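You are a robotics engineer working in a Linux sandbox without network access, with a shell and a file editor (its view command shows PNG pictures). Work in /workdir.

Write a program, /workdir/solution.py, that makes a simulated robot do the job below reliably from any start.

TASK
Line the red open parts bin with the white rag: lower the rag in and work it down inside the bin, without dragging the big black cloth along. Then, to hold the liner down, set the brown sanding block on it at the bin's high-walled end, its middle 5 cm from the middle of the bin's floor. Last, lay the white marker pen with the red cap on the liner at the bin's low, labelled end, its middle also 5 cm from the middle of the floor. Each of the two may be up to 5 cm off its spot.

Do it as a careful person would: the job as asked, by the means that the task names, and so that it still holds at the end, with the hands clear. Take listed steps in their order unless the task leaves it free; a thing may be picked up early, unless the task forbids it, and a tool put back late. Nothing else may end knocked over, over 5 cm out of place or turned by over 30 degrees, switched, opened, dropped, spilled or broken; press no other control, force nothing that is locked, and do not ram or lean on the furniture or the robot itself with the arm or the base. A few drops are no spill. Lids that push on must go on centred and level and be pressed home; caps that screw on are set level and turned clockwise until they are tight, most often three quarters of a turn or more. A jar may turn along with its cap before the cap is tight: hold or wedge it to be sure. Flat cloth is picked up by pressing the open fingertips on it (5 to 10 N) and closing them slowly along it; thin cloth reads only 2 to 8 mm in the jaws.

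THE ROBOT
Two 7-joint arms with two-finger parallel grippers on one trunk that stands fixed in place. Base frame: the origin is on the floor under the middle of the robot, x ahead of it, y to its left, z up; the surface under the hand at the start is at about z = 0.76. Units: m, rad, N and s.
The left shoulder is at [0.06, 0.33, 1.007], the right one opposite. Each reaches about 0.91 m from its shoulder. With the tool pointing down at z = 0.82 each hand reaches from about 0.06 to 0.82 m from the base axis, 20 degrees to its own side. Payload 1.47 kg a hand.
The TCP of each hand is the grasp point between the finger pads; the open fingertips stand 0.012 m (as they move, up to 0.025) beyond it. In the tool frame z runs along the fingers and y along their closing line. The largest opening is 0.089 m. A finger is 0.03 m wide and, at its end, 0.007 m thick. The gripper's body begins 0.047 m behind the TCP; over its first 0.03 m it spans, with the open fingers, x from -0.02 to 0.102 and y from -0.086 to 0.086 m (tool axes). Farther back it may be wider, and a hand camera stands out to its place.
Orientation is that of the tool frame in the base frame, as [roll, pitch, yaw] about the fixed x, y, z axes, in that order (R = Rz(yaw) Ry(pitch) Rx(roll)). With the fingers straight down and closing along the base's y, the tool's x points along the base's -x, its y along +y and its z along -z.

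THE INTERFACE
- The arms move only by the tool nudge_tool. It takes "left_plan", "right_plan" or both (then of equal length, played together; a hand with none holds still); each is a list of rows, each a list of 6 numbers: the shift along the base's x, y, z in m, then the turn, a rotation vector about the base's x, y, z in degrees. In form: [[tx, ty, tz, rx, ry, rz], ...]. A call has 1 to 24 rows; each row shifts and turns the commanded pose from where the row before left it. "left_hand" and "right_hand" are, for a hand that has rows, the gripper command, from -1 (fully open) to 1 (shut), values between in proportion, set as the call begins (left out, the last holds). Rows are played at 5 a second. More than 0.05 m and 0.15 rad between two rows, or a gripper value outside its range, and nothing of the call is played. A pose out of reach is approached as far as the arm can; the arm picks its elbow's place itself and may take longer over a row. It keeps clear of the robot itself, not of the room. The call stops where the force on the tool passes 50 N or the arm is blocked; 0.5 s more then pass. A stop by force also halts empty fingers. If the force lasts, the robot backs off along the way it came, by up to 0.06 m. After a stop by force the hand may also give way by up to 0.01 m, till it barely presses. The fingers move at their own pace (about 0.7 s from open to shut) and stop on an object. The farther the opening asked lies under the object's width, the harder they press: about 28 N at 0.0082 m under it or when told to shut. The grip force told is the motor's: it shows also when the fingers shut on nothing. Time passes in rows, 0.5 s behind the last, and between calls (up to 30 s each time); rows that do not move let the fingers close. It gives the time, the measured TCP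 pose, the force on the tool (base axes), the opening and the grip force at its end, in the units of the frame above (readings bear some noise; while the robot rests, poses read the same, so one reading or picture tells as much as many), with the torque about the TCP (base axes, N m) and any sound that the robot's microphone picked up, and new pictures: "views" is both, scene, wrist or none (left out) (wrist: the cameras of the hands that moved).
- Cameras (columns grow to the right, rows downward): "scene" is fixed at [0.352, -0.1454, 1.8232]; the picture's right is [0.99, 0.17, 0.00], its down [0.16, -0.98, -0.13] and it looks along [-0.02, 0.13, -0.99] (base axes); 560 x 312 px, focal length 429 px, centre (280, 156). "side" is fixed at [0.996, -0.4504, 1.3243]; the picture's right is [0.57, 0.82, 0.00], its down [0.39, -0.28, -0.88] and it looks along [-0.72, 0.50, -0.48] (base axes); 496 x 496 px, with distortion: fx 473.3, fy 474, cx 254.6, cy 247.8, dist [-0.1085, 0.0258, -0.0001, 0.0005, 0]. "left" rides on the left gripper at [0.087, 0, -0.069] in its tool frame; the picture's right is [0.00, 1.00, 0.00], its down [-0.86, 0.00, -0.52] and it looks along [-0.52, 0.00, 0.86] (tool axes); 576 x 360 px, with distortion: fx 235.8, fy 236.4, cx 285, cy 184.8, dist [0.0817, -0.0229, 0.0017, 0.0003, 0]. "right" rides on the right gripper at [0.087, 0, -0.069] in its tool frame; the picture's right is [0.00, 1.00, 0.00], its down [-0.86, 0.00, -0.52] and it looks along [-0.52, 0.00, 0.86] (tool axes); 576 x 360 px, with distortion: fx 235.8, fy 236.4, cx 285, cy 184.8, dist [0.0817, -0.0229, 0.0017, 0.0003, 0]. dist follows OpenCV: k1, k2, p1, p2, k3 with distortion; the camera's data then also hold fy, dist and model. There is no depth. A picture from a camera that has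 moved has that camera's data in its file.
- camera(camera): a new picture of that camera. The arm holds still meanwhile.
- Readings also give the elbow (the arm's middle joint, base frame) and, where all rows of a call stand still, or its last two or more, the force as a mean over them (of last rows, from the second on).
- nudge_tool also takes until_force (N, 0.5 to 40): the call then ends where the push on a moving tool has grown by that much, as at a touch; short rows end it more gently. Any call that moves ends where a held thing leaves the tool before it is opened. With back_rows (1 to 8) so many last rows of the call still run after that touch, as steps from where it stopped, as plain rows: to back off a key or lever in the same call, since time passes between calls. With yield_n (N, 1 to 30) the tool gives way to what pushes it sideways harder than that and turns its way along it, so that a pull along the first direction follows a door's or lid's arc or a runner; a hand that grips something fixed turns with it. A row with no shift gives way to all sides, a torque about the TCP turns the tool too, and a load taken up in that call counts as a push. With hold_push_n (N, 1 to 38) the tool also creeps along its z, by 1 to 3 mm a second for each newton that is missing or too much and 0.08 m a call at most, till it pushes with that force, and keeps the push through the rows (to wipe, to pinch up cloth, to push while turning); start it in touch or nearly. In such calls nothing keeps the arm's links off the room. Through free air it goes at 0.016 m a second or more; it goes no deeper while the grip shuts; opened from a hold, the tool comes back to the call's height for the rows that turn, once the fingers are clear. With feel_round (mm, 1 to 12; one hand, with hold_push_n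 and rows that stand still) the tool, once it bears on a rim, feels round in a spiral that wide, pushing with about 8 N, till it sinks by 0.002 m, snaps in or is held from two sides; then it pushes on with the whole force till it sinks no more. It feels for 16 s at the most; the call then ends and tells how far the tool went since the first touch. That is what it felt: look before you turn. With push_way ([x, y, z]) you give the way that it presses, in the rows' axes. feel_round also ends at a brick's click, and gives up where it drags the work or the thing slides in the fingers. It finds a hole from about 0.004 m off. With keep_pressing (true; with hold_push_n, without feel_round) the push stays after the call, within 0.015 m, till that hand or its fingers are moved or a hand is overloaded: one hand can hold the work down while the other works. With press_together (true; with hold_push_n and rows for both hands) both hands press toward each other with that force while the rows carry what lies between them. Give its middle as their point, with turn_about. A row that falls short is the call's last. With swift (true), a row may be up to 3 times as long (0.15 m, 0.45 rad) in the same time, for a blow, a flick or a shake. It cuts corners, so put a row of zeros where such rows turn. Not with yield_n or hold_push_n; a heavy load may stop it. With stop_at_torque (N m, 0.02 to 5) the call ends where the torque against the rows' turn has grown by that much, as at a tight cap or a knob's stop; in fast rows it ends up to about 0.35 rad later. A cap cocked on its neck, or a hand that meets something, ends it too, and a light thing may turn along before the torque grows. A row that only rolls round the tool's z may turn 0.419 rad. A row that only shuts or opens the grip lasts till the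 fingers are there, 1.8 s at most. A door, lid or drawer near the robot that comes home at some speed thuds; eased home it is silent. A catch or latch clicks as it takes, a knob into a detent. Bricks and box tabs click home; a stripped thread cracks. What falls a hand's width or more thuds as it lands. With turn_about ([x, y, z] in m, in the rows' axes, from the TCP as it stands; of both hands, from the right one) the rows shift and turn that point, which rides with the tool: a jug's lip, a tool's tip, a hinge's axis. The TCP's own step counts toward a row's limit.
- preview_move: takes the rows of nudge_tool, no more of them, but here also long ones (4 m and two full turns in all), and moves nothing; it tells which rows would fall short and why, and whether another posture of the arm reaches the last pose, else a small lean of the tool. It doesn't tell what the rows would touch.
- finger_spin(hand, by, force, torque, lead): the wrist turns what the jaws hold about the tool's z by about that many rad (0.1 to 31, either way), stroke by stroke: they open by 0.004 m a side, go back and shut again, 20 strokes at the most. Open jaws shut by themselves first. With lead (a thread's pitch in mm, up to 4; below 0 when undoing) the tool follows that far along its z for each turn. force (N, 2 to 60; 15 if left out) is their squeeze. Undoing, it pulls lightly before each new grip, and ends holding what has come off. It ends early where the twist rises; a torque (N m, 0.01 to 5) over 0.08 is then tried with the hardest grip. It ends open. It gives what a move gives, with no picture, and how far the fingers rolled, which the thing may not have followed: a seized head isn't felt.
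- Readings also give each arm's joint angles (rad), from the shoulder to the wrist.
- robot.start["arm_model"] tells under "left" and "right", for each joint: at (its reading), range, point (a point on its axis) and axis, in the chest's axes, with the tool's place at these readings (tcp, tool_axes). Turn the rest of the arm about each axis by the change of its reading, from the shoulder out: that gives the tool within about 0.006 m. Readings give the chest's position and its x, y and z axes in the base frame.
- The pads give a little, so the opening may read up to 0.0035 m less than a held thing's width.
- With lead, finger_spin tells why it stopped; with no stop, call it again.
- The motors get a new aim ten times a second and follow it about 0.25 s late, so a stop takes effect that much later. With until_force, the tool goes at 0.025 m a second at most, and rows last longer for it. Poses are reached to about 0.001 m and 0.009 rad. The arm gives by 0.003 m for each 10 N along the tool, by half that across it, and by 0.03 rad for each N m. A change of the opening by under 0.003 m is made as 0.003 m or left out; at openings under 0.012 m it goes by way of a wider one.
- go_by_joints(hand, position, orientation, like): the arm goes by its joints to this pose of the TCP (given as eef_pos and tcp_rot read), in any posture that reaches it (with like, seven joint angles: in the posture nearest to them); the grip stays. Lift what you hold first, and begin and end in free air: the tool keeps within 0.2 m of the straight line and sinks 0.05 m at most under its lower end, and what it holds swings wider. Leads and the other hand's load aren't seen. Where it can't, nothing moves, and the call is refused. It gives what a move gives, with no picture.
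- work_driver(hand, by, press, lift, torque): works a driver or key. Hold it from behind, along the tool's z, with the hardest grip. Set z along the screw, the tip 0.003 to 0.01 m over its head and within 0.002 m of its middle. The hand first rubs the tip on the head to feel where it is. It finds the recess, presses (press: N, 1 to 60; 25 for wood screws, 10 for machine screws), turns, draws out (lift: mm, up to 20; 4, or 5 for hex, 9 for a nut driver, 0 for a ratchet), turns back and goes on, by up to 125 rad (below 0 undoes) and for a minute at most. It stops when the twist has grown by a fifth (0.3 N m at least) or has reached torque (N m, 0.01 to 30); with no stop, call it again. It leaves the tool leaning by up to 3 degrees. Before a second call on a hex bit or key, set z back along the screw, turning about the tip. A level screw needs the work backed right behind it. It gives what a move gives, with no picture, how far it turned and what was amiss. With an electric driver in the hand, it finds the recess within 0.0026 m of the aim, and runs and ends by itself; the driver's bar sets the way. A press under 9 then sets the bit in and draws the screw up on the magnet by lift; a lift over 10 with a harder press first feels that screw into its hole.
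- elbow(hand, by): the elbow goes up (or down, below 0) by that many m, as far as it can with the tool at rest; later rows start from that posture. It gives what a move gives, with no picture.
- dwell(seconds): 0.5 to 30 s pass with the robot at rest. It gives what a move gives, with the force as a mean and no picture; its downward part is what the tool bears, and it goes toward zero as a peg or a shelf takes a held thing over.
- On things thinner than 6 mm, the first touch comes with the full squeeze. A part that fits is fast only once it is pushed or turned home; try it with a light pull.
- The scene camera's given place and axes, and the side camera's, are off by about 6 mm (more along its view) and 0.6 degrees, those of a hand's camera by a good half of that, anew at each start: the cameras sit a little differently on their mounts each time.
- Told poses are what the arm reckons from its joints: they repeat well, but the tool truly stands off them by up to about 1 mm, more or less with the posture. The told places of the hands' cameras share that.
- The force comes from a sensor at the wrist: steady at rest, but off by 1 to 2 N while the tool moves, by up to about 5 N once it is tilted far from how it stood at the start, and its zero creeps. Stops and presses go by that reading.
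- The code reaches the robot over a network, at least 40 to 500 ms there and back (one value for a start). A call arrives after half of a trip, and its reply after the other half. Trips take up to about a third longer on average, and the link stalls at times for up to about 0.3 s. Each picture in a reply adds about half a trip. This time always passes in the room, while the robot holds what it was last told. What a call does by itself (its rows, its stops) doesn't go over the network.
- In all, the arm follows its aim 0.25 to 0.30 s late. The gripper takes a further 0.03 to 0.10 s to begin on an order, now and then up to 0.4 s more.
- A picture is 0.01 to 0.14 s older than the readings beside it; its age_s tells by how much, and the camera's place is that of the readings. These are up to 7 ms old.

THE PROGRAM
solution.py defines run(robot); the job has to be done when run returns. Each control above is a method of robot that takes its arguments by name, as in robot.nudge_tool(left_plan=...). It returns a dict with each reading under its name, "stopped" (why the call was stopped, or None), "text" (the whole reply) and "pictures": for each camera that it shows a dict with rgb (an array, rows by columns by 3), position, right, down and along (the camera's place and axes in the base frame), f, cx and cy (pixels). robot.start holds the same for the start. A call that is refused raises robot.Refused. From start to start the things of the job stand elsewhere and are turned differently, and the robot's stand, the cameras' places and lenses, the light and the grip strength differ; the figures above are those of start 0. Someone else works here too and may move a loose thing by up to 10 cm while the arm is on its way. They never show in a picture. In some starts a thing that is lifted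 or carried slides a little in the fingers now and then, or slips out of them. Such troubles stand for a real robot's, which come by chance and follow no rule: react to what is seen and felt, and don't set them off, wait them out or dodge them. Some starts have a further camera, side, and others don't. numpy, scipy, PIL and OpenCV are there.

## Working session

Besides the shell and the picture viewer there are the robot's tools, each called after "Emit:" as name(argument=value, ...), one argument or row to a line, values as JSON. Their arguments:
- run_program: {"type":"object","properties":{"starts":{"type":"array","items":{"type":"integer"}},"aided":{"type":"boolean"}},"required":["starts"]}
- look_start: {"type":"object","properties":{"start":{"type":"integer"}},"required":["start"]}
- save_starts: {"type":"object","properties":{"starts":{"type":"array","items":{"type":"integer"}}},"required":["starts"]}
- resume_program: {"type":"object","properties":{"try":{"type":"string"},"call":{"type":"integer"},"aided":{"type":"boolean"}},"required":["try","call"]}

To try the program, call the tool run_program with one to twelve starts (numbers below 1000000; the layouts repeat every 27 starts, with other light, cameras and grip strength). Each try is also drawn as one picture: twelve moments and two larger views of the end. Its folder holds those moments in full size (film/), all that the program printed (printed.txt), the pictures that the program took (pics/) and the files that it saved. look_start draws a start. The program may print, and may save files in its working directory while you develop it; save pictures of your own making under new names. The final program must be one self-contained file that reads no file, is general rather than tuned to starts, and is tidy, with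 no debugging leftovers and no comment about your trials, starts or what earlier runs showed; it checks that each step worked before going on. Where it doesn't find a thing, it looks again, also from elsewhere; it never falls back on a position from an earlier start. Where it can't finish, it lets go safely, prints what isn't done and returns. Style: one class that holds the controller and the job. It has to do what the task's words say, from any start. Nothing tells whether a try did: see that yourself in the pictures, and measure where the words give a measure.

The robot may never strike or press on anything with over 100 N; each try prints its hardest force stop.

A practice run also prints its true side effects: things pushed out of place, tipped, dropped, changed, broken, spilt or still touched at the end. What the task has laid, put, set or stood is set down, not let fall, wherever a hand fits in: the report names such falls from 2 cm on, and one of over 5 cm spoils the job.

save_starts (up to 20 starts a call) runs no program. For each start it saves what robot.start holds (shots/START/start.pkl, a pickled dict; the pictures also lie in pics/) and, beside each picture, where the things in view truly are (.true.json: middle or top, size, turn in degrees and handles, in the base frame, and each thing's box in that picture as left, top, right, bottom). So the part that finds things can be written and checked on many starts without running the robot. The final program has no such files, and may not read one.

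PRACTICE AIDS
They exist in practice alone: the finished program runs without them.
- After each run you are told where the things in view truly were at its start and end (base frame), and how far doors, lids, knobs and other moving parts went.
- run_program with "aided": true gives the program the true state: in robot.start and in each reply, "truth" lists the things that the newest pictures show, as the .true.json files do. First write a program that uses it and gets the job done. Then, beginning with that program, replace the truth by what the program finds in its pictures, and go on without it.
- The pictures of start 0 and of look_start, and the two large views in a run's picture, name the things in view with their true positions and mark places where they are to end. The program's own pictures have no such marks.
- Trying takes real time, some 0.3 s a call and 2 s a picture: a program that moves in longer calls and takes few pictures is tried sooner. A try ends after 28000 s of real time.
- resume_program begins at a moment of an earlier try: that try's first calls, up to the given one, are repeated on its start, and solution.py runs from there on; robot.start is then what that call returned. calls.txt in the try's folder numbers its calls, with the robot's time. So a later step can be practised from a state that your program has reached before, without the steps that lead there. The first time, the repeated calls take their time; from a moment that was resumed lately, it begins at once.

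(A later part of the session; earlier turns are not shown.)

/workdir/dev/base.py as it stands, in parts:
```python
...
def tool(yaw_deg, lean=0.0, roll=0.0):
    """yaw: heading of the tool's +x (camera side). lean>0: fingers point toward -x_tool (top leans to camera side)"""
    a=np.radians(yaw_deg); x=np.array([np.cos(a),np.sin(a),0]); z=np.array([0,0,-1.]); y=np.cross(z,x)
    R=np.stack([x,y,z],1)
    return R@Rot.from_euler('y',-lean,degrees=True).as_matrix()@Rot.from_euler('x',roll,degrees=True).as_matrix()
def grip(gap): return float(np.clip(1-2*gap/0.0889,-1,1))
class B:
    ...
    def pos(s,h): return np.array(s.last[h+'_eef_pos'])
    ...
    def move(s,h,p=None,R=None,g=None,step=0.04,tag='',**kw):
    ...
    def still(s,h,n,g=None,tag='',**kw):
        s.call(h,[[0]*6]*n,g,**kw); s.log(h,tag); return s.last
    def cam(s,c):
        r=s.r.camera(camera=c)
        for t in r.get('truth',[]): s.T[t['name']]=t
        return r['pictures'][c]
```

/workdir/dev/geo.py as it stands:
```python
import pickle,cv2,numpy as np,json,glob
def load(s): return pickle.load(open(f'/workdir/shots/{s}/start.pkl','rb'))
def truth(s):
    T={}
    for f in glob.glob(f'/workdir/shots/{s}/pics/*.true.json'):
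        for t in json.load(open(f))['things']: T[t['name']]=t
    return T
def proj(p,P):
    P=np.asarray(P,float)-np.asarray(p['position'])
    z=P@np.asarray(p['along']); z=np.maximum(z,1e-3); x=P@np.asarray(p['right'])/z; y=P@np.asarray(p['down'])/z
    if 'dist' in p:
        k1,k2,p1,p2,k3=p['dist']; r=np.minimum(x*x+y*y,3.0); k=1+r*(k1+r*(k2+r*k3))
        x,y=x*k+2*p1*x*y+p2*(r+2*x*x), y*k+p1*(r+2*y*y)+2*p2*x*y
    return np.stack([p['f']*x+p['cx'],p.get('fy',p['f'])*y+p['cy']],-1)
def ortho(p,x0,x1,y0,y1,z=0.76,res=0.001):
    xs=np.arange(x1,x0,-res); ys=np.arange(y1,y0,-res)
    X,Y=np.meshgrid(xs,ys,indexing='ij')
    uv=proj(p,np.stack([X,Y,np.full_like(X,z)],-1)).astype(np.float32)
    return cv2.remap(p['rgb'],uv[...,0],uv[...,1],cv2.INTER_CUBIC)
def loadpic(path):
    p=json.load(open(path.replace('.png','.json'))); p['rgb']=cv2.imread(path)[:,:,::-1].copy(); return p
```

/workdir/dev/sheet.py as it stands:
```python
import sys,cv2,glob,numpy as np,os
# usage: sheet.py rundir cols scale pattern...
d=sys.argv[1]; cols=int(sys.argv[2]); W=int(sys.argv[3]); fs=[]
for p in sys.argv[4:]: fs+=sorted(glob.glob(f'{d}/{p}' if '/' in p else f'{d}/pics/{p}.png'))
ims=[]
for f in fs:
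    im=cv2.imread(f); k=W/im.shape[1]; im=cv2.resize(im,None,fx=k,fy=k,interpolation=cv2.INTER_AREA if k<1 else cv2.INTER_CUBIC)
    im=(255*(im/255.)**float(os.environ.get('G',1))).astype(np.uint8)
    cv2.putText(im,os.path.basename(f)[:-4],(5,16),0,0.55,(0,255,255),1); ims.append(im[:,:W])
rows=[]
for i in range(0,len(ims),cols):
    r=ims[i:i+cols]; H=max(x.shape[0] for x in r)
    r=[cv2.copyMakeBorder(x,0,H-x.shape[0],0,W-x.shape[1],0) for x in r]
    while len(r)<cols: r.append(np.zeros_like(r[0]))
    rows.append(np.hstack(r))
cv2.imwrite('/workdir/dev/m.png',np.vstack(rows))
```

View /workdir/dev/m1.png

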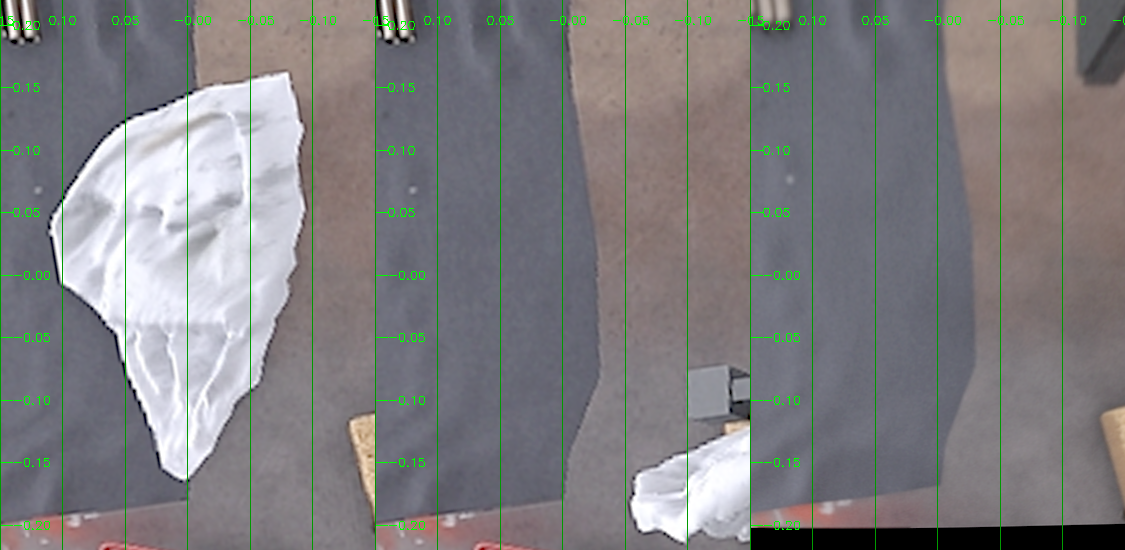

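Emit:
run_program(
  starts=[1],
  aided=true,
)

```text
start 1: the program ran to its end; ended at 38 s after 19 calls; force stops 0; side effects: white rag is still touched; picture: runs/006_start1/film.png
truly, at the start (base frame, m): white rag middle [0.728, -0.085, 0.771], its own corners [[0.571, -0.084, 0.762], [0.65, -0.143, 0.761], [0.902, -0.166, 0.761], [0.785, 0.019, 0.761]], 90% lying open; red parts bin middle [0.409, -0.095, 0.822], turned -159.0 degrees; sanding block middle [0.447, -0.414, 0.775], turned 24.0 degrees; reject bin top [0.409, -0.095, 0.764], turned -159.0 degrees; marker pen middle [0.3, 0.176, 0.769], turned 150.0 degrees; sanded steel tube middle [0.679, 0.287, 0.778], turned -13.0 degrees; sanded steel tube middle [0.684, 0.279, 0.767], turned -13.0 degrees; sanded steel tube middle [0.69, 0.298, 0.778], turned -13.0 degrees; sanded steel tube middle [0.69, 0.291, 0.767], turned -13.0 degrees; sanded steel tube middle [0.688, 0.312, 0.778], turned -13.0 degrees
truly, at the end (base frame, m): white rag middle [0.591, -0.133, 1.071], its own corners [[0.575, -0.136, 1.149], [0.593, -0.193, 1.15], [0.594, -0.209, 0.898], [0.563, -0.031, 1.019]], 13% lying open; red parts bin middle [0.409, -0.095, 0.822], turned -159.0 degrees; sanding block middle [0.447, -0.414, 0.775], turned 24.0 degrees; reject bin top [0.409, -0.095, 0.764], turned -159.0 degrees; marker pen middle [0.3, 0.176, 0.769], turned 150.0 degrees
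truly, parts that move: sander lever turns from -11 (shut) to 1 (open) degrees: -11 at the start, -11 to -11 on the way, -11 at the end; sander pad turns from 0 (shut) to 360 (open) degrees: -0 at the start, -0 to -0 on the way, -0 at the end
.7863] F=[-0.3, -0.3, 3.2] gap=0.0195 gf=0.1 stop=None q=[0.59, 0.9, -0.44, 1.31, 0.41, 1.02, -3.06]
 t=13.7 right p=[0.6884, -0.1869, 0.7865] F=[0.5, 0.5, 4.9] gap=0.0195 gf=0.0 stop=None q=[0.45, 0.83, -0.32, 1.4, 0.29, 0.96, -3.08]
 t=15.5 right p=[0.6878, -0.1877, 0.934] F=[-0.2, -0.1, 0.6] gap=0.0195 gf=0.1 stop=None q=[0.38, 0.65, -0.24, 1.23, 0.15, 1.27, -3.0]
[0.727, -0.133, 0.77] [[0.569, -0.136, 0.761], [0.65, -0.193, 0.761], [0.902, -0.21, 0.761], [0.781, -0.028, 0.761]] 0.785 0.9 [[0.501, 0.34, 0.761], [0.555, -0.086, 0.761], [1.183, -0.01, 0.761], [1.175, 0.348, 0.761]]
 t=19.4 right p=[0.6131, -0.1348, 0.9] F=[0.2, -0.5, 0.3] gap=0.0449 gf=0.0 stop=None q=[0.76, 0.5, -0.52, 1.63, 0.28, 1.08, -1.42]
 t=21.6 right p=[0.6138, -0.1345, 0.801] F=[-0.1, -0.1, 0.4] gap=0.0449 gf=0.0 stop=None q=[0.71, 0.64, -0.44, 1.71, 0.34, 0.87, -1.46]
 t=23.6 right p=[0.6146, -0.135, 0.785] F=[0.2, -0.2, 1.6] gap=0.0449 gf=0.1 stop=stopped in row 6 (right hand): the force on the tool changed by as much as was asked; the commanded pose now lies on the row's line, as far along as the tool got q=[0.72, 0.67, -0.45, 1.71, 0.37, 0.84, -1.48]
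 t=25.0 right p=[0.6146, -0.1348, 0.7848] F=[0.3, -0.5, 3.4] gap=0.0449 gf=0.9 stop=None q=[0.72, 0.67, -0.45, 1.71, 0.37, 0.84, -1.48]
 t=27.6 right p=[0.6151, -0.1344, 0.787] F=[0.4, -0.1, 5.0] gap=0.0039 gf=24.9 stop=None q=[0.72, 0.67, -0.45, 1.72, 0.37, 0.83, -1.48]
 t=30.6 right p=[0.6125, -0.1362, 0.8467] F=[-0.1, 0.1, -0.1] gap=0.0023 gf=24.5 stop=None q=[0.73, 0.56, -0.48, 1.69, 0.3, 0.96, -1.44]
[0.699, -0.134, 0.788] [[0.603, -0.138, 0.803], [0.633, -0.195, 0.816], [0.867, -0.212, 0.76], [0.746, -0.032, 0.761]] 0.837 0.8 [[0.501, 0.34, 0.761], [0.555, -0.086, 0.761], [1.183, -0.01, 0.761], [1.175, 0.348, 0.761]]
 t=33.7 right p=[0.6142, -0.136, 0.9994] F=[-0.4, 0.3, 0.0] gap=0.0023 gf=25.1 stop=None q=[0.74, 0.44, -0.52, 1.43, 0.22, 1.34, -1.38]
[0.643, -0.133, 0.884] [[0.604, -0.138, 0.956], [0.636, -0.192, 0.962], [0.754, -0.195, 0.763], [0.613, -0.048, 0.821]] 0.99 0.39 [[0.501, 0.34, 0.761], [0.555, -0.086, 0.761], [1.183, -0.01, 0.761], [1.175, 0.348, 0.761]]
 t=37.6 right p=[0.5847, -0.1352, 1.1923] F=[-0.4, -0.3, -0.1] gap=0.0023 gf=25.0 stop=None q=[0.47, 0.68, -0.42, 0.4, 0.3, 2.09, -1.31]
[0.592, -0.133, 1.071] [[0.575, -0.136, 1.149], [0.595, -0.193, 1.151], [0.601, -0.211, 0.899], [0.561, -0.033, 1.019]] 1.182 0.14 [[0.501, 0.34, 0.761], [0.555, -0.086, 0.761], [1.183, -0.01, 0.761], [1.175, 0.348, 0.761]]
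```

```bash
cd /workdir
G=0.8 python3 dev/sheet.py runs/006_start1 4 420 '0[012][1-9]_side' '0[12]0_side' '0[12]?_right'; cat runs/006_start1/calls.txt | tail -3
```

```text
17 34.2 s camera
18 37.6 s nudge_tool
19 38.1 s camera
```

View /workdir/dev/m.png

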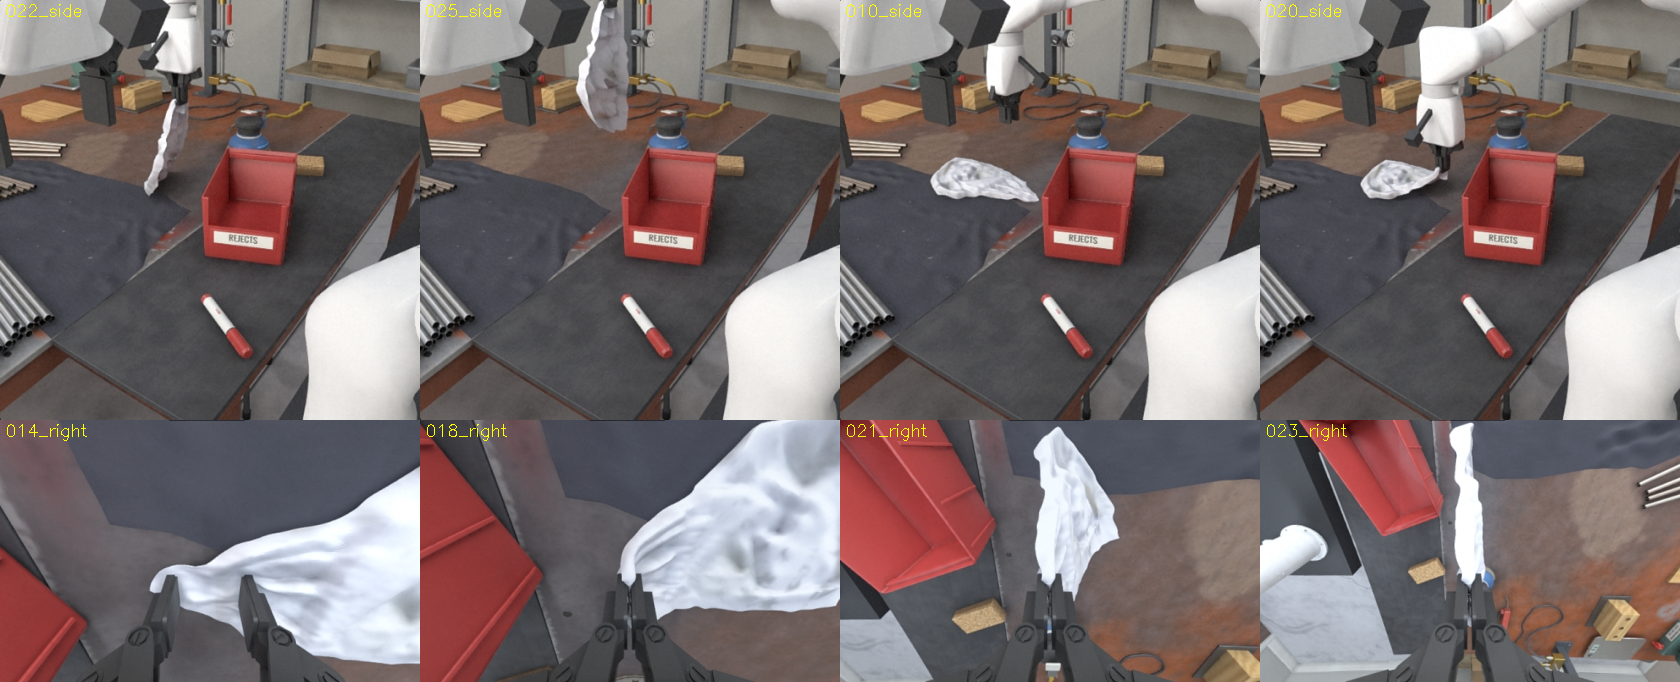

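```bash
cd /workdir && cat > solution.py <<'E'
import sys; sys.path.insert(0,'/workdir/dev')
from base import *
def run(robot):
    b=B(robot); h='right'
    C=np.array([0.409,-0.095,0.76]); a=np.radians(-159+90); V=np.array([np.cos(a),np.sin(a),0]); U=np.array([V[1],-V[0],0]); Z=np.array([0,0,1.])
    def rep():
        b.cam('side'); t=b.T['white rag']; f=lambda q: np.round([(q-C)@U,(q-C)@V,q[2]-0.76],3).tolist()
        print(f(np.array(t['centre'])),[f(np.array(q)) for q in t['own_corners']],t['top_z'],t['lies_open'], b.T['red parts bin']['centre'])
    b.move('left',[0.3,0.5,1.2])
    # original top face up: trailing direction is the tool's +y ... camera side = heading of rag + 90
    yaw=np.degrees(np.arctan2(-V[1],-V[0]))+90; R=tool(yaw); off=-0.012*R[:,0]
    P=lambda v,hh: C+v*V+(hh+0.025)*Z+off
    b.move(h,P(-0.15,0.41),R,step=0.03)
    b.move(h,P(-0.15,0.29),step=0.02); rep()
    b.move(h,P(-0.09,0.21),step=0.015); rep()
    b.move(h,P(-0.02,0.13),step=0.015); rep()
    b.move(h,P(0.05,0.075),step=0.01,views='wrist'); rep()
    b.still(h,2,g=grip(0.02))
    b.move(h,P(0.05,0.2),step=0.02,views='wrist'); rep()
    b.move(h,P(0.05,0.25),tool(yaw-90),step=0.02,views='both'); rep()
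E
```

```text
(no output)
```

Emit:
resume_program(
  try="runs/006_start1",
  call=18,
  aided=true,
)

```text
start 1: the program ran to its end; ended at 63 s after 15 calls; force stops 0; side effects: none; picture: runs/007_start1/film.png
truly, at the start (base frame, m): white rag middle [0.728, -0.085, 0.771], its own corners [[0.571, -0.084, 0.762], [0.65, -0.143, 0.761], [0.902, -0.166, 0.761], [0.785, 0.019, 0.761]], 90% lying open; red parts bin middle [0.409, -0.095, 0.822], turned -159.0 degrees; sanding block middle [0.447, -0.414, 0.775], turned 24.0 degrees; reject bin top [0.409, -0.095, 0.764], turned -159.0 degrees; marker pen middle [0.3, 0.176, 0.769], turned 150.0 degrees; sanded steel tube middle [0.679, 0.287, 0.778], turned -13.0 degrees; sanded steel tube middle [0.684, 0.279, 0.767], turned -13.0 degrees; sanded steel tube middle [0.69, 0.298, 0.778], turned -13.0 degrees; sanded steel tube middle [0.69, 0.291, 0.767], turned -13.0 degrees; sanded steel tube middle [0.688, 0.312, 0.778], turned -13.0 degrees
truly, at the end (base frame, m): white rag middle [0.394, -0.057, 0.799], its own corners [[0.459, -0.17, 0.765], [0.477, -0.089, 0.782], [0.401, 0.067, 0.762], [0.334, -0.066, 0.861]], 60% lying open; red parts bin middle [0.409, -0.095, 0.823], turned -159.0 degrees; sanding block middle [0.447, -0.414, 0.775], turned 24.0 degrees; reject bin top [0.409, -0.095, 0.764], turned -159.0 degrees; marker pen middle [0.3, 0.176, 0.769], turned 150.0 degrees; sander lever middle [0.63, -0.471, 0.867], turned to -11.0 degrees (shut -11.0, open 1.0); air sander middle [0.63, -0.484, 0.818], turned -90.0 degrees
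truly, parts that move: sander lever turns from -11 (shut) to 1 (open) degrees: -11 at the start, -11 to -11 on the way, -11 at the end; sander pad turns from 0 (shut) to 360 (open) degrees: -0 at the start, -0 to -0 on the way, -0 at the end
 t=39.4 left p=[0.3003, 0.5005, 1.1996] F=[0.0, -0.2, 0.2] gap=0.0889 gf=0.0 stop=None q=[0.79, -0.85, -0.64, 1.78, -0.53, 2.04, -3.06]
 t=43.0 right p=[0.3672, 0.0494, 1.195] F=[-0.1, -0.2, -0.2] gap=0.0023 gf=24.9 stop=None q=[0.88, 0.15, 0.01, 1.19, 0.0, 1.8, -2.62]
 t=45.3 right p=[0.366, 0.0496, 1.076] F=[-0.1, -0.3, 0.2] gap=0.0023 gf=24.4 stop=None q=[0.86, 0.03, 0.03, 1.7, 0.0, 1.42, -2.62]
[-0.001, -0.153, 0.194] [[-0.015, -0.14, 0.272], [-0.067, -0.151, 0.268], [-0.065, -0.153, 0.015], [0.106, -0.132, 0.149]] 1.065 0.13 [0.409, -0.095, 0.822]
 t=48.0 right p=[0.3874, -0.0061, 0.994] F=[0.0, 0.1, 0.9] gap=0.0023 gf=24.7 stop=None q=[0.8, -0.05, -0.02, 2.02, 0.0, 1.17, -2.73]
[-0.0, -0.124, 0.121] [[-0.015, -0.08, 0.19], [-0.066, -0.1, 0.188], [-0.077, -0.132, 0.0], [0.108, -0.124, 0.072]] 0.984 0.34 [0.409, -0.095, 0.822]
 t=50.9 right p=[0.4129, -0.0725, 0.9146] F=[-0.4, 0.5, 0.1] gap=0.0023 gf=25.4 stop=None q=[0.72, -0.04, -0.09, 2.25, 0.0, 0.94, -2.88]
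[-0.002, -0.1, 0.087] [[-0.015, -0.009, 0.111], [-0.061, -0.043, 0.125], [-0.068, -0.122, 0.0], [0.099, -0.148, 0.082]] 0.904 0.5 [0.409, -0.095, 0.822]
 t=54.0 right p=[0.4378, -0.1373, 0.8594] F=[0.4, 0.0, 0.3] gap=0.0023 gf=24.8 stop=None q=[0.64, 0.01, -0.16, 2.37, -0.0, 0.76, -3.04]
[0.0, -0.035, 0.066] [[-0.015, 0.061, 0.056], [-0.064, 0.031, 0.065], [-0.053, -0.134, 0.0], [0.067, -0.065, 0.117]] 0.877 0.58 [0.409, -0.095, 0.823]
 t=56.1 right p=[0.438, -0.137, 0.8598] F=[0.2, 0.1, 0.0] gap=0.0203 gf=0.0 stop=None q=[0.64, 0.01, -0.16, 2.37, -0.0, 0.76, -3.04]
 t=58.3 right p=[0.4381, -0.1377, 0.9857] F=[0.4, 0.0, 0.5] gap=0.0203 gf=0.0 stop=None q=[0.73, -0.17, -0.24, 2.17, -0.05, 1.14, -3.0]
[0.0, -0.041, 0.039] [[-0.02, 0.088, 0.005], [-0.066, 0.019, 0.022], [-0.051, -0.154, 0.002], [0.06, -0.054, 0.101]] 0.863 0.6 [0.409, -0.095, 0.823]
 t=62.2 right p=[0.4384, -0.1373, 1.0345] F=[-0.2, 0.2, -0.1] gap=0.0203 gf=0.1 stop=None q=[0.59, -0.19, -0.11, 2.05, -0.02, 1.28, -1.45]
[0.0, -0.041, 0.039] [[-0.02, 0.088, 0.005], [-0.066, 0.019, 0.022], [-0.051, -0.154, 0.002], [0.06, -0.054, 0.101]] 0.863 0.6 [0.409, -0.095, 0.823]
```

```bash
cd /workdir; cat > dev/crop.py <<'E'
import sys,cv2,glob,numpy as np,os
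sys.path.insert(0,'/workdir/dev')
from geo import *
# crop.py rundir x,y,z halfsize cols W patterns
d=sys.argv[1]; P=np.array(eval(sys.argv[2])); hs=float(sys.argv[3]); cols=int(sys.argv[4]); W=int(sys.argv[5]); fs=[]
for p in sys.argv[6:]: fs+=sorted(glob.glob(f'{d}/pics/{p}.png'))
ims=[]
for f in fs:
    p=loadpic(f); c=proj(p,P); r=p['f']*hs/((P-p['position'])@p['along']); k=W/2/r
    M=np.array([[k,0,W/2-k*c[0]],[0,k,W/2-k*c[1]]])
    im=cv2.warpAffine(p['rgb'][:,:,::-1],M,(W,W),flags=cv2.INTER_CUBIC)
    cv2.putText(im,os.path.basename(f)[:-4],(5,16),0,0.5,(0,255,255),1); ims.append(im)
while len(ims)%cols: ims.append(np.zeros_like(ims[0]))
cv2.imwrite('/workdir/dev/m.png',np.vstack([np.hstack(ims[i:i+cols]) for i in range(0,len(ims),cols)]))
E
python3 dev/crop.py runs/007_start1 0.409,-0.095,0.84 0.2 4 360 '*_side' '*_right' | head; ls runs/007_start1/pics/*.png | xargs -n1 basename | tr '\n' ' '
```

```text
024_right.png 030_side.png 032_side.png 035_side.png 036_right.png 038_side.png 040_right.png 041_side.png 042_right.png 042_scene.png 043_side.png 
```

View /workdir/dev/m.png

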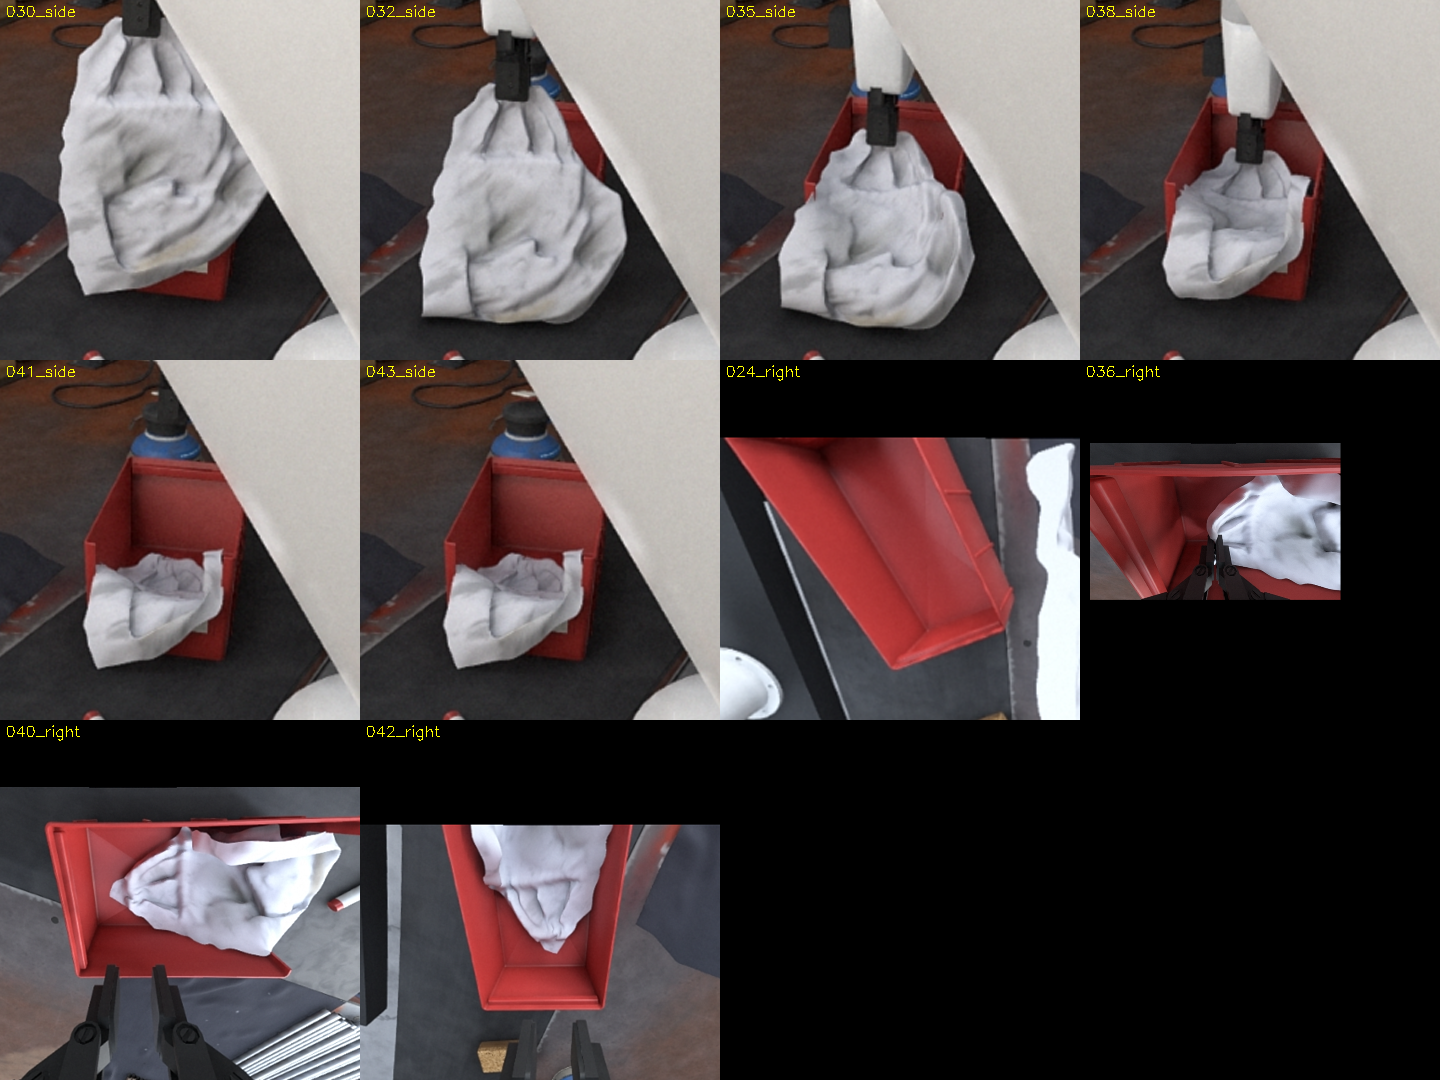

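```bash
cd /workdir
cat > solution.py <<'E'
import sys; sys.path.insert(0,'/workdir/dev')
from base import *
def run(robot):
    b=B(robot); h='right'
    C=np.array([0.409,-0.095,0.76]); a=np.radians(-159+90); V=np.array([np.cos(a),np.sin(a),0]); U=np.array([V[1],-V[0],0]); Z=np.array([0,0,1.])
    def rep():
        b.cam('side'); t=b.T['white rag']; f=lambda q: np.round([(q-C)@U,(q-C)@V,q[2]-0.76],3).tolist()
        print(f(np.array(t['centre'])),[f(np.array(q)) for q in t['own_corners']],t['top_z'],t['lies_open'], b.T['red parts bin']['centre'])
    b.move('left',[0.25,0.3,1.3])
    yaw=np.degrees(np.arctan2(-V[1],-V[0]))+90; R=tool(yaw); off=-0.015*R[:,0]
    P=lambda v,hh: C+v*V+(hh+0.025)*Z+off
    b.move(h,P(-0.15,0.41),R,step=0.03)
    b.move(h,P(-0.15,0.29),step=0.02)
    b.move(h,P(-0.09,0.22),step=0.015)
    b.move(h,P(-0.02,0.16),step=0.015); rep()
    b.move(h,P(0.08,0.14),step=0.015); rep()
    b.move(h,P(0.135,0.14),step=0.01,views='wrist'); rep()
    b.move(h,P(0.08,0.14),step=0.01); rep()
    b.move(h,P(0.055,0.075),step=0.01,views='wrist'); rep()
    b.still(h,2,g=grip(0.02))
    b.move(h,P(0.055,0.2),step=0.02,views='wrist'); rep()
    off=0
    b.move(h,P(0.1,0.25),tool(yaw-90),g=1,step=0.02,views='wrist')
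    for v in (0.0,-0.06,0.05):
        b.move(h,P(v,0.15),step=0.03)
        b.move(h,P(v,0.05),step=0.02)
        b.move(h,P(v,0.0),step=0.005,until_force=3); rep()
        b.move(h,P(v,0.15),step=0.03)
    b.move(h,P(0.1,0.25),views='wrist'); rep()
    cam=robot.start['pictures'].get('side') or b.cam('side')
    al=np.array(cam['along']); p=np.array(cam['position'])+0.42*al; print('cam',cam['position'],al,p)
E
```

```text
(no output)
```

Emit:
resume_program(
  try="runs/006_start1",
  call=18,
  aided=true,
)

```text
start 1: the program ran to its end; ended at 100 s after 36 calls; force stops 0; side effects: none; picture: runs/008_start1/film.png
truly, at the start (base frame, m): white rag middle [0.728, -0.085, 0.771], its own corners [[0.571, -0.084, 0.762], [0.65, -0.143, 0.761], [0.902, -0.166, 0.761], [0.785, 0.019, 0.761]], 90% lying open; red parts bin middle [0.409, -0.095, 0.822], turned -159.0 degrees; sanding block middle [0.447, -0.414, 0.775], turned 24.0 degrees; reject bin top [0.409, -0.095, 0.764], turned -159.0 degrees; marker pen middle [0.3, 0.176, 0.769], turned 150.0 degrees; sanded steel tube middle [0.679, 0.287, 0.778], turned -13.0 degrees; sanded steel tube middle [0.684, 0.279, 0.767], turned -13.0 degrees; sanded steel tube middle [0.69, 0.298, 0.778], turned -13.0 degrees; sanded steel tube middle [0.69, 0.291, 0.767], turned -13.0 degrees; sanded steel tube middle [0.688, 0.312, 0.778], turned -13.0 degrees
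truly, at the end (base frame, m): white rag middle [0.426, -0.139, 0.798], its own corners [[0.475, -0.19, 0.848], [0.497, -0.138, 0.818], [0.413, 0.025, 0.784], [0.36, -0.157, 0.833]], 55% lying open; red parts bin middle [0.409, -0.095, 0.823], turned -159.0 degrees; sanding block middle [0.447, -0.414, 0.775], turned 24.0 degrees; reject bin top [0.409, -0.095, 0.764], turned -159.0 degrees; marker pen middle [0.3, 0.176, 0.769], turned 150.0 degrees; sander lever middle [0.63, -0.471, 0.867], turned to -11.0 degrees (shut -11.0, open 1.0); air sander middle [0.63, -0.484, 0.818], turned -90.0 degrees; sander pad middle [0.63, -0.46, 0.768], turned to -0.0 degrees (shut 0.0, open 360.0); used P240 sanding disc middle [0.63, -0.46, 0.76], turned -90.0 degrees
truly, parts that move: sander lever turns from -11 (shut) to 1 (open) degrees: -11 at the start, -11 to -11 on the way, -11 at the end; sander pad turns from 0 (shut) to 360 (open) degrees: -0 at the start, -0 to -0 on the way, -0 at the end
 changed by as much as was asked; the commanded pose now lies on the row's line, as far along as the tool got q=[0.95, 0.18, -0.35, 2.42, 0.12, 0.56, -1.43]
[-0.004, 0.045, 0.041] [[-0.029, 0.102, 0.093], [-0.069, 0.06, 0.058], [-0.048, -0.107, 0.005], [0.069, 0.035, 0.078]] 0.869 0.52 [0.409, -0.095, 0.823]
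 t=79.6 right p=[0.4082, -0.0957, 0.9346] F=[0.0, 0.1, 0.2] gap=0.0 gf=20.4 stop=None q=[0.94, -0.14, -0.34, 2.28, -0.05, 0.99, -1.3]
 t=81.0 right p=[0.3872, -0.0383, 0.9347] F=[0.4, 0.0, 0.7] gap=0.0 gf=20.1 stop=None q=[0.99, -0.07, -0.26, 2.21, -0.02, 1.0, -1.19]
 t=82.9 right p=[0.3883, -0.0394, 0.8357] F=[0.3, -0.3, 0.6] gap=0.0 gf=20.8 stop=None q=[0.97, 0.1, -0.24, 2.34, 0.04, 0.7, -1.24]
 t=86.1 right p=[0.3871, -0.0396, 0.7897] F=[0.0, 0.1, 1.5] gap=0.0 gf=20.2 stop=stopped in row 11 (right hand): the force on the tool changed by as much as was asked; the commanded pose now lies on the row's line, as far along as the tool got q=[1.01, 0.22, -0.28, 2.36, 0.11, 0.57, -1.3]
[-0.002, 0.047, 0.04] [[-0.029, 0.113, 0.088], [-0.069, 0.065, 0.058], [-0.045, -0.109, 0.011], [0.069, 0.037, 0.077]] 0.868 0.54 [0.409, -0.095, 0.823]
 t=88.5 right p=[0.3879, -0.0388, 0.9354] F=[-0.1, 0.2, 0.3] gap=0.0 gf=20.9 stop=None q=[1.0, -0.07, -0.27, 2.21, -0.02, 1.0, -1.19]
 t=90.1 right p=[0.427, -0.1417, 0.9351] F=[-0.5, 0.1, 0.6] gap=0.0 gf=20.3 stop=None q=[0.87, -0.17, -0.39, 2.3, -0.07, 0.99, -1.41]
 t=92.1 right p=[0.4275, -0.1415, 0.8343] F=[-0.8, 0.1, 0.2] gap=0.0 gf=19.9 stop=None q=[0.86, 0.03, -0.39, 2.43, 0.02, 0.68, -1.48]
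 t=95.2 right p=[0.4259, -0.1419, 0.7898] F=[0.3, 0.0, 1.2] gap=0.0 gf=19.7 stop=stopped in row 10 (right hand): the force on the tool changed by as much as was asked; the commanded pose now lies on the row's line, as far along as the tool got q=[0.84, 0.15, -0.36, 2.46, 0.1, 0.55, -1.54]
[-0.001, 0.048, 0.037] [[-0.029, 0.113, 0.088], [-0.066, 0.073, 0.057], [-0.045, -0.11, 0.026], [0.067, 0.04, 0.068]] 0.862 0.55 [0.409, -0.095, 0.823]
 t=97.5 right p=[0.427, -0.1414, 0.9352] F=[-0.1, 0.5, -0.2] gap=0.0 gf=20.5 stop=None q=[0.83, -0.16, -0.34, 2.3, -0.06, 0.99, -1.41]
 t=98.9 right p=[0.4449, -0.1888, 1.0336] F=[0.3, -0.2, 0.0] gap=0.0 gf=19.9 stop=None q=[0.77, -0.25, -0.37, 2.09, -0.09, 1.28, -1.5]
[-0.0, 0.047, 0.038] [[-0.028, 0.112, 0.088], [-0.067, 0.072, 0.058], [-0.047, -0.111, 0.024], [0.068, 0.04, 0.073]] 0.863 0.55 [0.409, -0.095, 0.823]
cam [0.0213 0.6188 1.2631] [ 0.4891 -0.7215 -0.4901] [0.226722 0.31577  1.057258]
```

```bash
cd /workdir; grep '^\[' runs/008_start1/printed.txt | cut -c1-160; python3 dev/crop.py runs/008_start1 0.409,-0.095,0.83 0.17 5 320 '*_side' '0[4-9]?_right'
```

```text
[-0.008, -0.093, 0.102] [[-0.018, -0.009, 0.141], [-0.067, -0.041, 0.15], [-0.097, -0.134, 0.0], [0.091, -0.141, 0.078]] 0.934 0.48 [0.409, -0.095, 0.822]
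[-0.002, -0.002, 0.104] [[-0.019, 0.091, 0.122], [-0.068, 0.06, 0.129], [-0.049, -0.136, 0.024], [0.072, -0.028, 0.133]] 0.915 0.62 [0.409, -0.095, 0.823]
[-0.003, 0.063, 0.085] [[-0.018, 0.133, 0.119], [-0.062, 0.106, 0.133], [-0.046, -0.097, 0.004], [0.07, 0.021, 0.087]] 0.915 0.57 [0.409, -0.095, 0.823]
[-0.003, 0.046, 0.069] [[-0.018, 0.088, 0.118], [-0.065, 0.061, 0.119], [-0.043, -0.103, 0.004], [0.07, 0.029, 0.082]] 0.913 0.48 [0.409, -0.095, 0.823]
[-0.003, 0.042, 0.038] [[-0.018, 0.067, 0.058], [-0.068, 0.065, 0.055], [-0.046, -0.107, 0.004], [0.065, 0.036, 0.077]] 0.853 0.51 [0.409, -0.095, 0.823]
[-0.004, 0.045, 0.042] [[-0.03, 0.1, 0.094], [-0.07, 0.059, 0.058], [-0.046, -0.107, 0.004], [0.066, 0.036, 0.077]] 0.869 0.52 [0.409, -0.095, 0.823]
[-0.004, 0.045, 0.041] [[-0.029, 0.102, 0.093], [-0.069, 0.06, 0.058], [-0.048, -0.107, 0.005], [0.069, 0.035, 0.078]] 0.869 0.52 [0.409, -0.095, 0.823]
[-0.002, 0.047, 0.04] [[-0.029, 0.113, 0.088], [-0.069, 0.065, 0.058], [-0.045, -0.109, 0.011], [0.069, 0.037, 0.077]] 0.868 0.54 [0.409, -0.095, 0.823]
[-0.001, 0.048, 0.037] [[-0.029, 0.113, 0.088], [-0.066, 0.073, 0.057], [-0.045, -0.11, 0.026], [0.067, 0.04, 0.068]] 0.862 0.55 [0.409, -0.095, 0.823]
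[-0.0, 0.047, 0.038] [[-0.028, 0.112, 0.088], [-0.067, 0.072, 0.058], [-0.047, -0.111, 0.024], [0.068, 0.04, 0.073]] 0.863 0.55 [0.409, -0.095, 0.823]
```

View /workdir/dev/m.png

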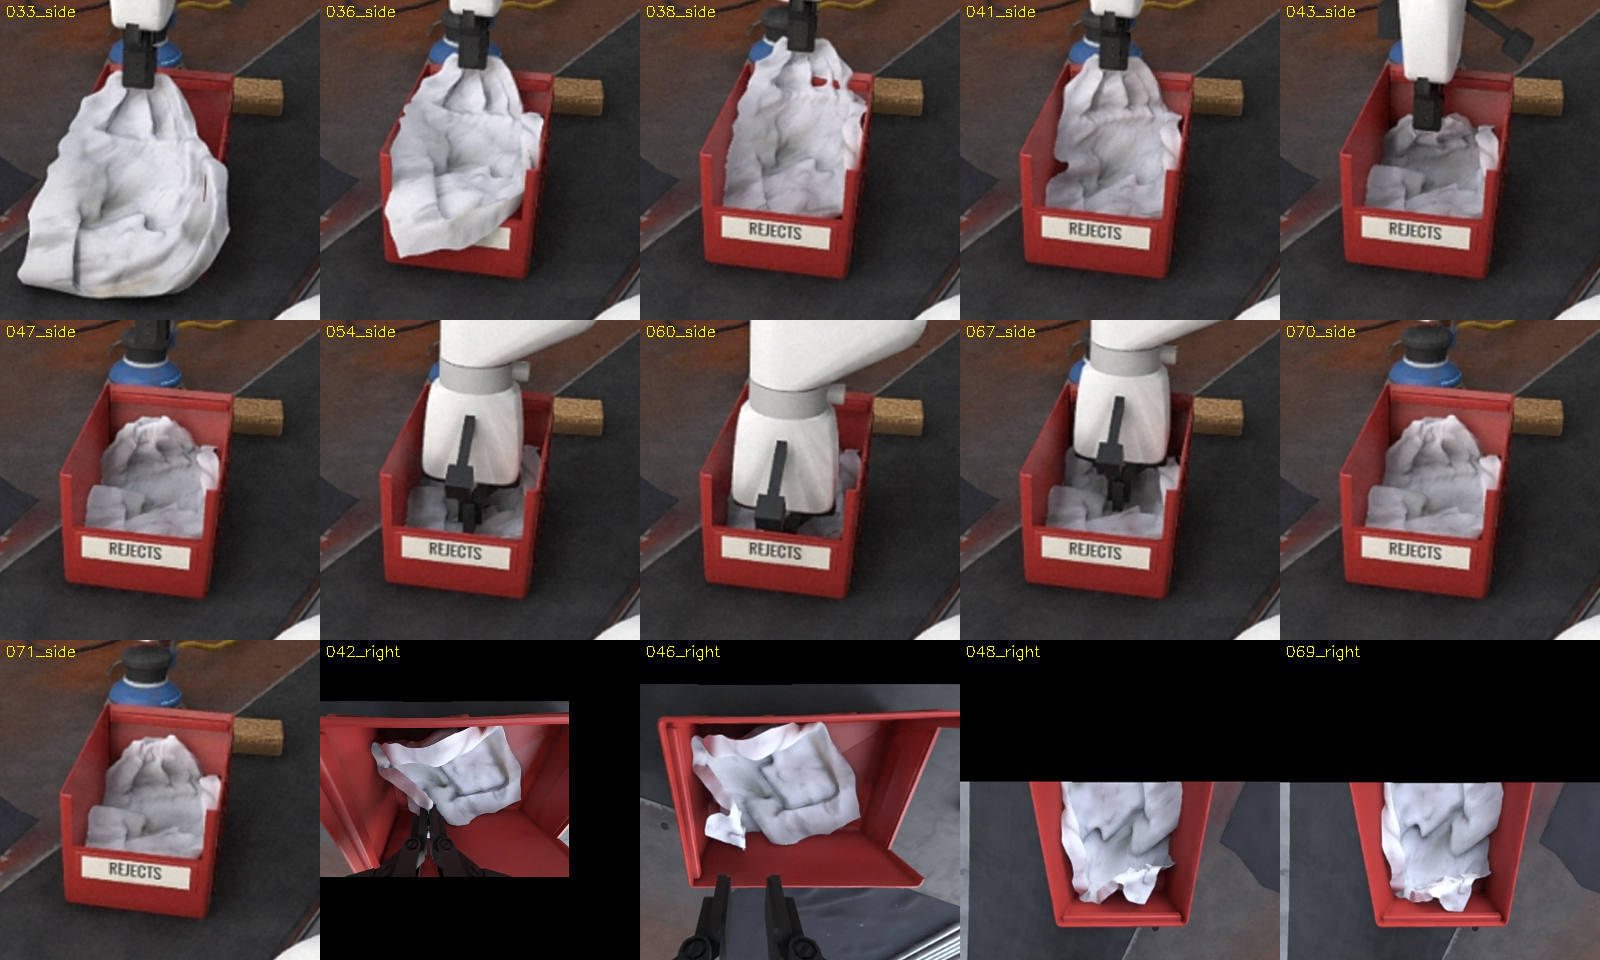

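```bash
cd /workdir
cat > solution.py <<'E'
import sys; sys.path.insert(0,'/workdir/dev')
from base import *
def run(robot):
    b=B(robot); h='right'
    cam=robot.start['pictures']['side']
    al,dn,rt=[np.array(cam[k]) for k in('along','down','right')]
    p=np.array(cam['position'])+0.42*al+0.07*dn
    R=np.stack([al,np.cross(dn,al),dn],1)
    b.move(h,p,R)
    for g in (0.0889,0.068,0.03,0):
        b.still(h,4,g=grip(g)); b.cam('side'); print('POSE',b.pos(h).tolist(),b.last[h+'_tcp_rot'],b.last[h+'_finger_gap'])
    R=np.stack([rt,np.cross(dn,rt),dn],1)
    b.move(h,p,R)
    for g in (0,0.068):
        b.still(h,4,g=grip(g)); b.cam('side'); print('POSE',b.pos(h).tolist(),b.last[h+'_tcp_rot'],b.last[h+'_finger_gap'])
    print(robot.preview_move(right_plan=[[0.3,0,0,0,0,0],[0,0,-0.1,0,0,0]]))
    print(robot.preview_move(right_plan=[[-0.1,0,0,0,0,0]]))
E
```

```text
(no output)
```

Emit:
run_program(
  starts=[0],
)

```text
start 0: the program ran to its end; ended at 16 s after 16 calls; force stops 0; side effects: none; picture: runs/009_start0/film.png
truly, at the start (base frame, m): white rag middle [0.678, -0.035, 0.771], its own corners [[0.521, -0.034, 0.762], [0.6, -0.093, 0.761], [0.852, -0.116, 0.761], [0.735, 0.069, 0.761]], 90% lying open; red parts bin middle [0.329, -0.041, 0.822], turned -100.0 degrees; sanding block middle [0.519, -0.211, 0.775], turned 15.0 degrees; reject bin top [0.329, -0.041, 0.764], turned -100.0 degrees; marker pen middle [0.278, 0.226, 0.769], turned 146.0 degrees; sander lever middle [0.58, -0.421, 0.867], turned to -11.0 degrees (shut -11.0, open 1.0); air sander middle [0.58, -0.434, 0.818], turned -90.0 degrees
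truly, at the end (base frame, m): white rag middle [0.678, -0.035, 0.771], its own corners [[0.521, -0.034, 0.762], [0.6, -0.093, 0.761], [0.852, -0.116, 0.761], [0.735, 0.069, 0.761]], 90% lying open; red parts bin middle [0.329, -0.041, 0.822], turned -100.0 degrees; sanding block middle [0.519, -0.211, 0.775], turned 15.0 degrees; reject bin top [0.329, -0.041, 0.764], turned -100.0 degrees; marker pen middle [0.278, 0.226, 0.769], turned 146.0 degrees; sander lever middle [0.58, -0.421, 0.867], turned to -11.0 degrees (shut -11.0, open 1.0); air sander middle [0.58, -0.434, 0.818], turned -90.0 degrees; sander pad middle [0.58, -0.41, 0.768], turned to -0.0 degrees (shut 0.0, open 360.0); used P240 sanding disc middle [0.58, -0.41, 0.76], turned -90.0 degrees
truly, parts that move: sander lever turns from -11 (shut) to 1 (open) degrees: -11 at the start, -11 to -11 on the way, -11 at the end; sander pad turns from 0 (shut) to 360 (open) degrees: -0 at the start, -0 to -0 on the way, -0 at the end
 t=2.6 right p=[0.7232, -0.2589, 1.0623] F=[-0.1, 0.6, 0.2] gap=0.0889 gf=0.1 stop=None q=[0.76, 0.48, -0.73, 1.42, -0.04, 0.98, -2.37]
 t=4.0 right p=[0.7225, -0.2586, 1.0605] F=[-0.2, 0.5, -0.5] gap=0.0889 gf=0.1 stop=None q=[0.76, 0.47, -0.73, 1.43, -0.04, 0.97, -2.36]
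POSE [0.7225, -0.2586, 1.0605] [-3.142, 0.506, 2.531] 0.0889
 t=5.7 right p=[0.7225, -0.2586, 1.0605] F=[-0.2, 0.3, -0.6] gap=0.0679 gf=0.1 stop=None q=[0.76, 0.47, -0.73, 1.43, -0.04, 0.97, -2.36]
POSE [0.7225, -0.2586, 1.0605] [-3.142, 0.506, 2.531] 0.0679
 t=7.6 right p=[0.7225, -0.2586, 1.0605] F=[-0.3, 0.5, -0.7] gap=0.0301 gf=0.0 stop=None q=[0.76, 0.47, -0.73, 1.43, -0.04, 0.97, -2.36]
POSE [0.7225, -0.2586, 1.0605] [-3.142, 0.506, 2.532] 0.0301
 t=9.5 right p=[0.7225, -0.2586, 1.0605] F=[-0.1, 0.5, -0.7] gap=0.0 gf=22.2 stop=None q=[0.76, 0.47, -0.73, 1.43, -0.04, 0.97, -2.36]
POSE [0.7225, -0.2586, 1.0605] [-3.142, 0.506, 2.532] 0.0
 t=12.6 right p=[0.7223, -0.2584, 1.0611] F=[-0.3, 0.6, -0.3] gap=0.0 gf=22.4 stop=None q=[0.93, 0.57, -1.0, 1.42, 0.18, 0.98, -0.91]
 t=13.9 right p=[0.7223, -0.2583, 1.0608] F=[-0.3, 0.5, -0.5] gap=0.0 gf=22.4 stop=None q=[0.93, 0.57, -1.0, 1.42, 0.18, 0.98, -0.91]
POSE [0.7223, -0.2583, 1.0608] [2.637, 0.0, 0.962] 0.0
 t=16.1 right p=[0.7223, -0.2583, 1.0608] F=[-0.2, 0.5, -0.5] gap=0.0679 gf=0.0 stop=None q=[0.93, 0.57, -1.0, 1.42, 0.18, 0.98, -0.91]
POSE [0.7223, -0.2583, 1.0608] [2.637, 0.0, 0.962] 0.0679
{'stopped': None, 'text': 'right hand would fall short: row 1, 2 (row 1: the arm is stretched; short by 0.207 m and 0.0 rad; no clear posture reaches the last pose from here)', 'right hand would fall short': 'row 1, 2 (row 1: the arm is stretched; short by 0.207 m and 0.0 rad; no clear posture reaches the last pose from here)', 'pictures': {}}
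{'stopped': None, 'text': 'every row is in reach', 'every row is in reach': '', 'pictures': {}}
```

```bash
cd /workdir && cat > dev/gripview.py <<'E'
import sys,re; sys.path.insert(0,'/workdir/dev')
from geo import *
from scipy.spatial.transform import Rotation as Rot
d='runs/009_start0'
poses=[eval('('+re.sub(r'\] ',r'], ',l[5:].strip())+')') for l in open(d+'/printed.txt') if l.startswith('POSE')]
fs=sorted(glob.glob(d+'/pics/*_side.png'))[1:]
ims=[]; res=0.0005
for i,(f,(p,r,g)) in enumerate(zip(fs,poses)):
    pic=loadpic(f); R=Rot.from_euler('xyz',r).as_matrix(); ax=1 if i<4 else 0
    A,Zz=np.meshgrid(np.arange(-0.12,0.12,res),np.arange(-0.2,0.04,res))
    P=np.array(p)+A[...,None]*R[:,ax]+Zz[...,None]*R[:,2]
    uv=proj(pic,P).astype(np.float32); im=cv2.remap(pic['rgb'][:,:,::-1].copy(),uv[...,0],uv[...,1],cv2.INTER_CUBIC)
    im=(255*(im/255.)**0.6).astype(np.uint8); o=im.copy()
    for k in range(-12,13,2):
        c=int(round((k/100+0.12)/res)); cv2.line(o,(c,0),(c,480),(0,200,0)); cv2.putText(im,str(k),(c-8,12),0,0.4,(0,0,255))
    for k in range(-20,5,2):
        c=int(round((k/100+0.2)/res)); cv2.line(o,(0,c),(480,c),(0,200,0)); cv2.putText(im,str(k),(0,c+4),0,0.4,(0,0,255))
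    ims.append(cv2.addWeighted(im,0.7,o,0.3,0)[:480,:480])
cv2.imwrite('dev/m.png',np.vstack([np.hstack(ims[:3]),np.hstack(ims[3:])]))
E
python3 dev/gripview.py
```

```text
(no output)
```

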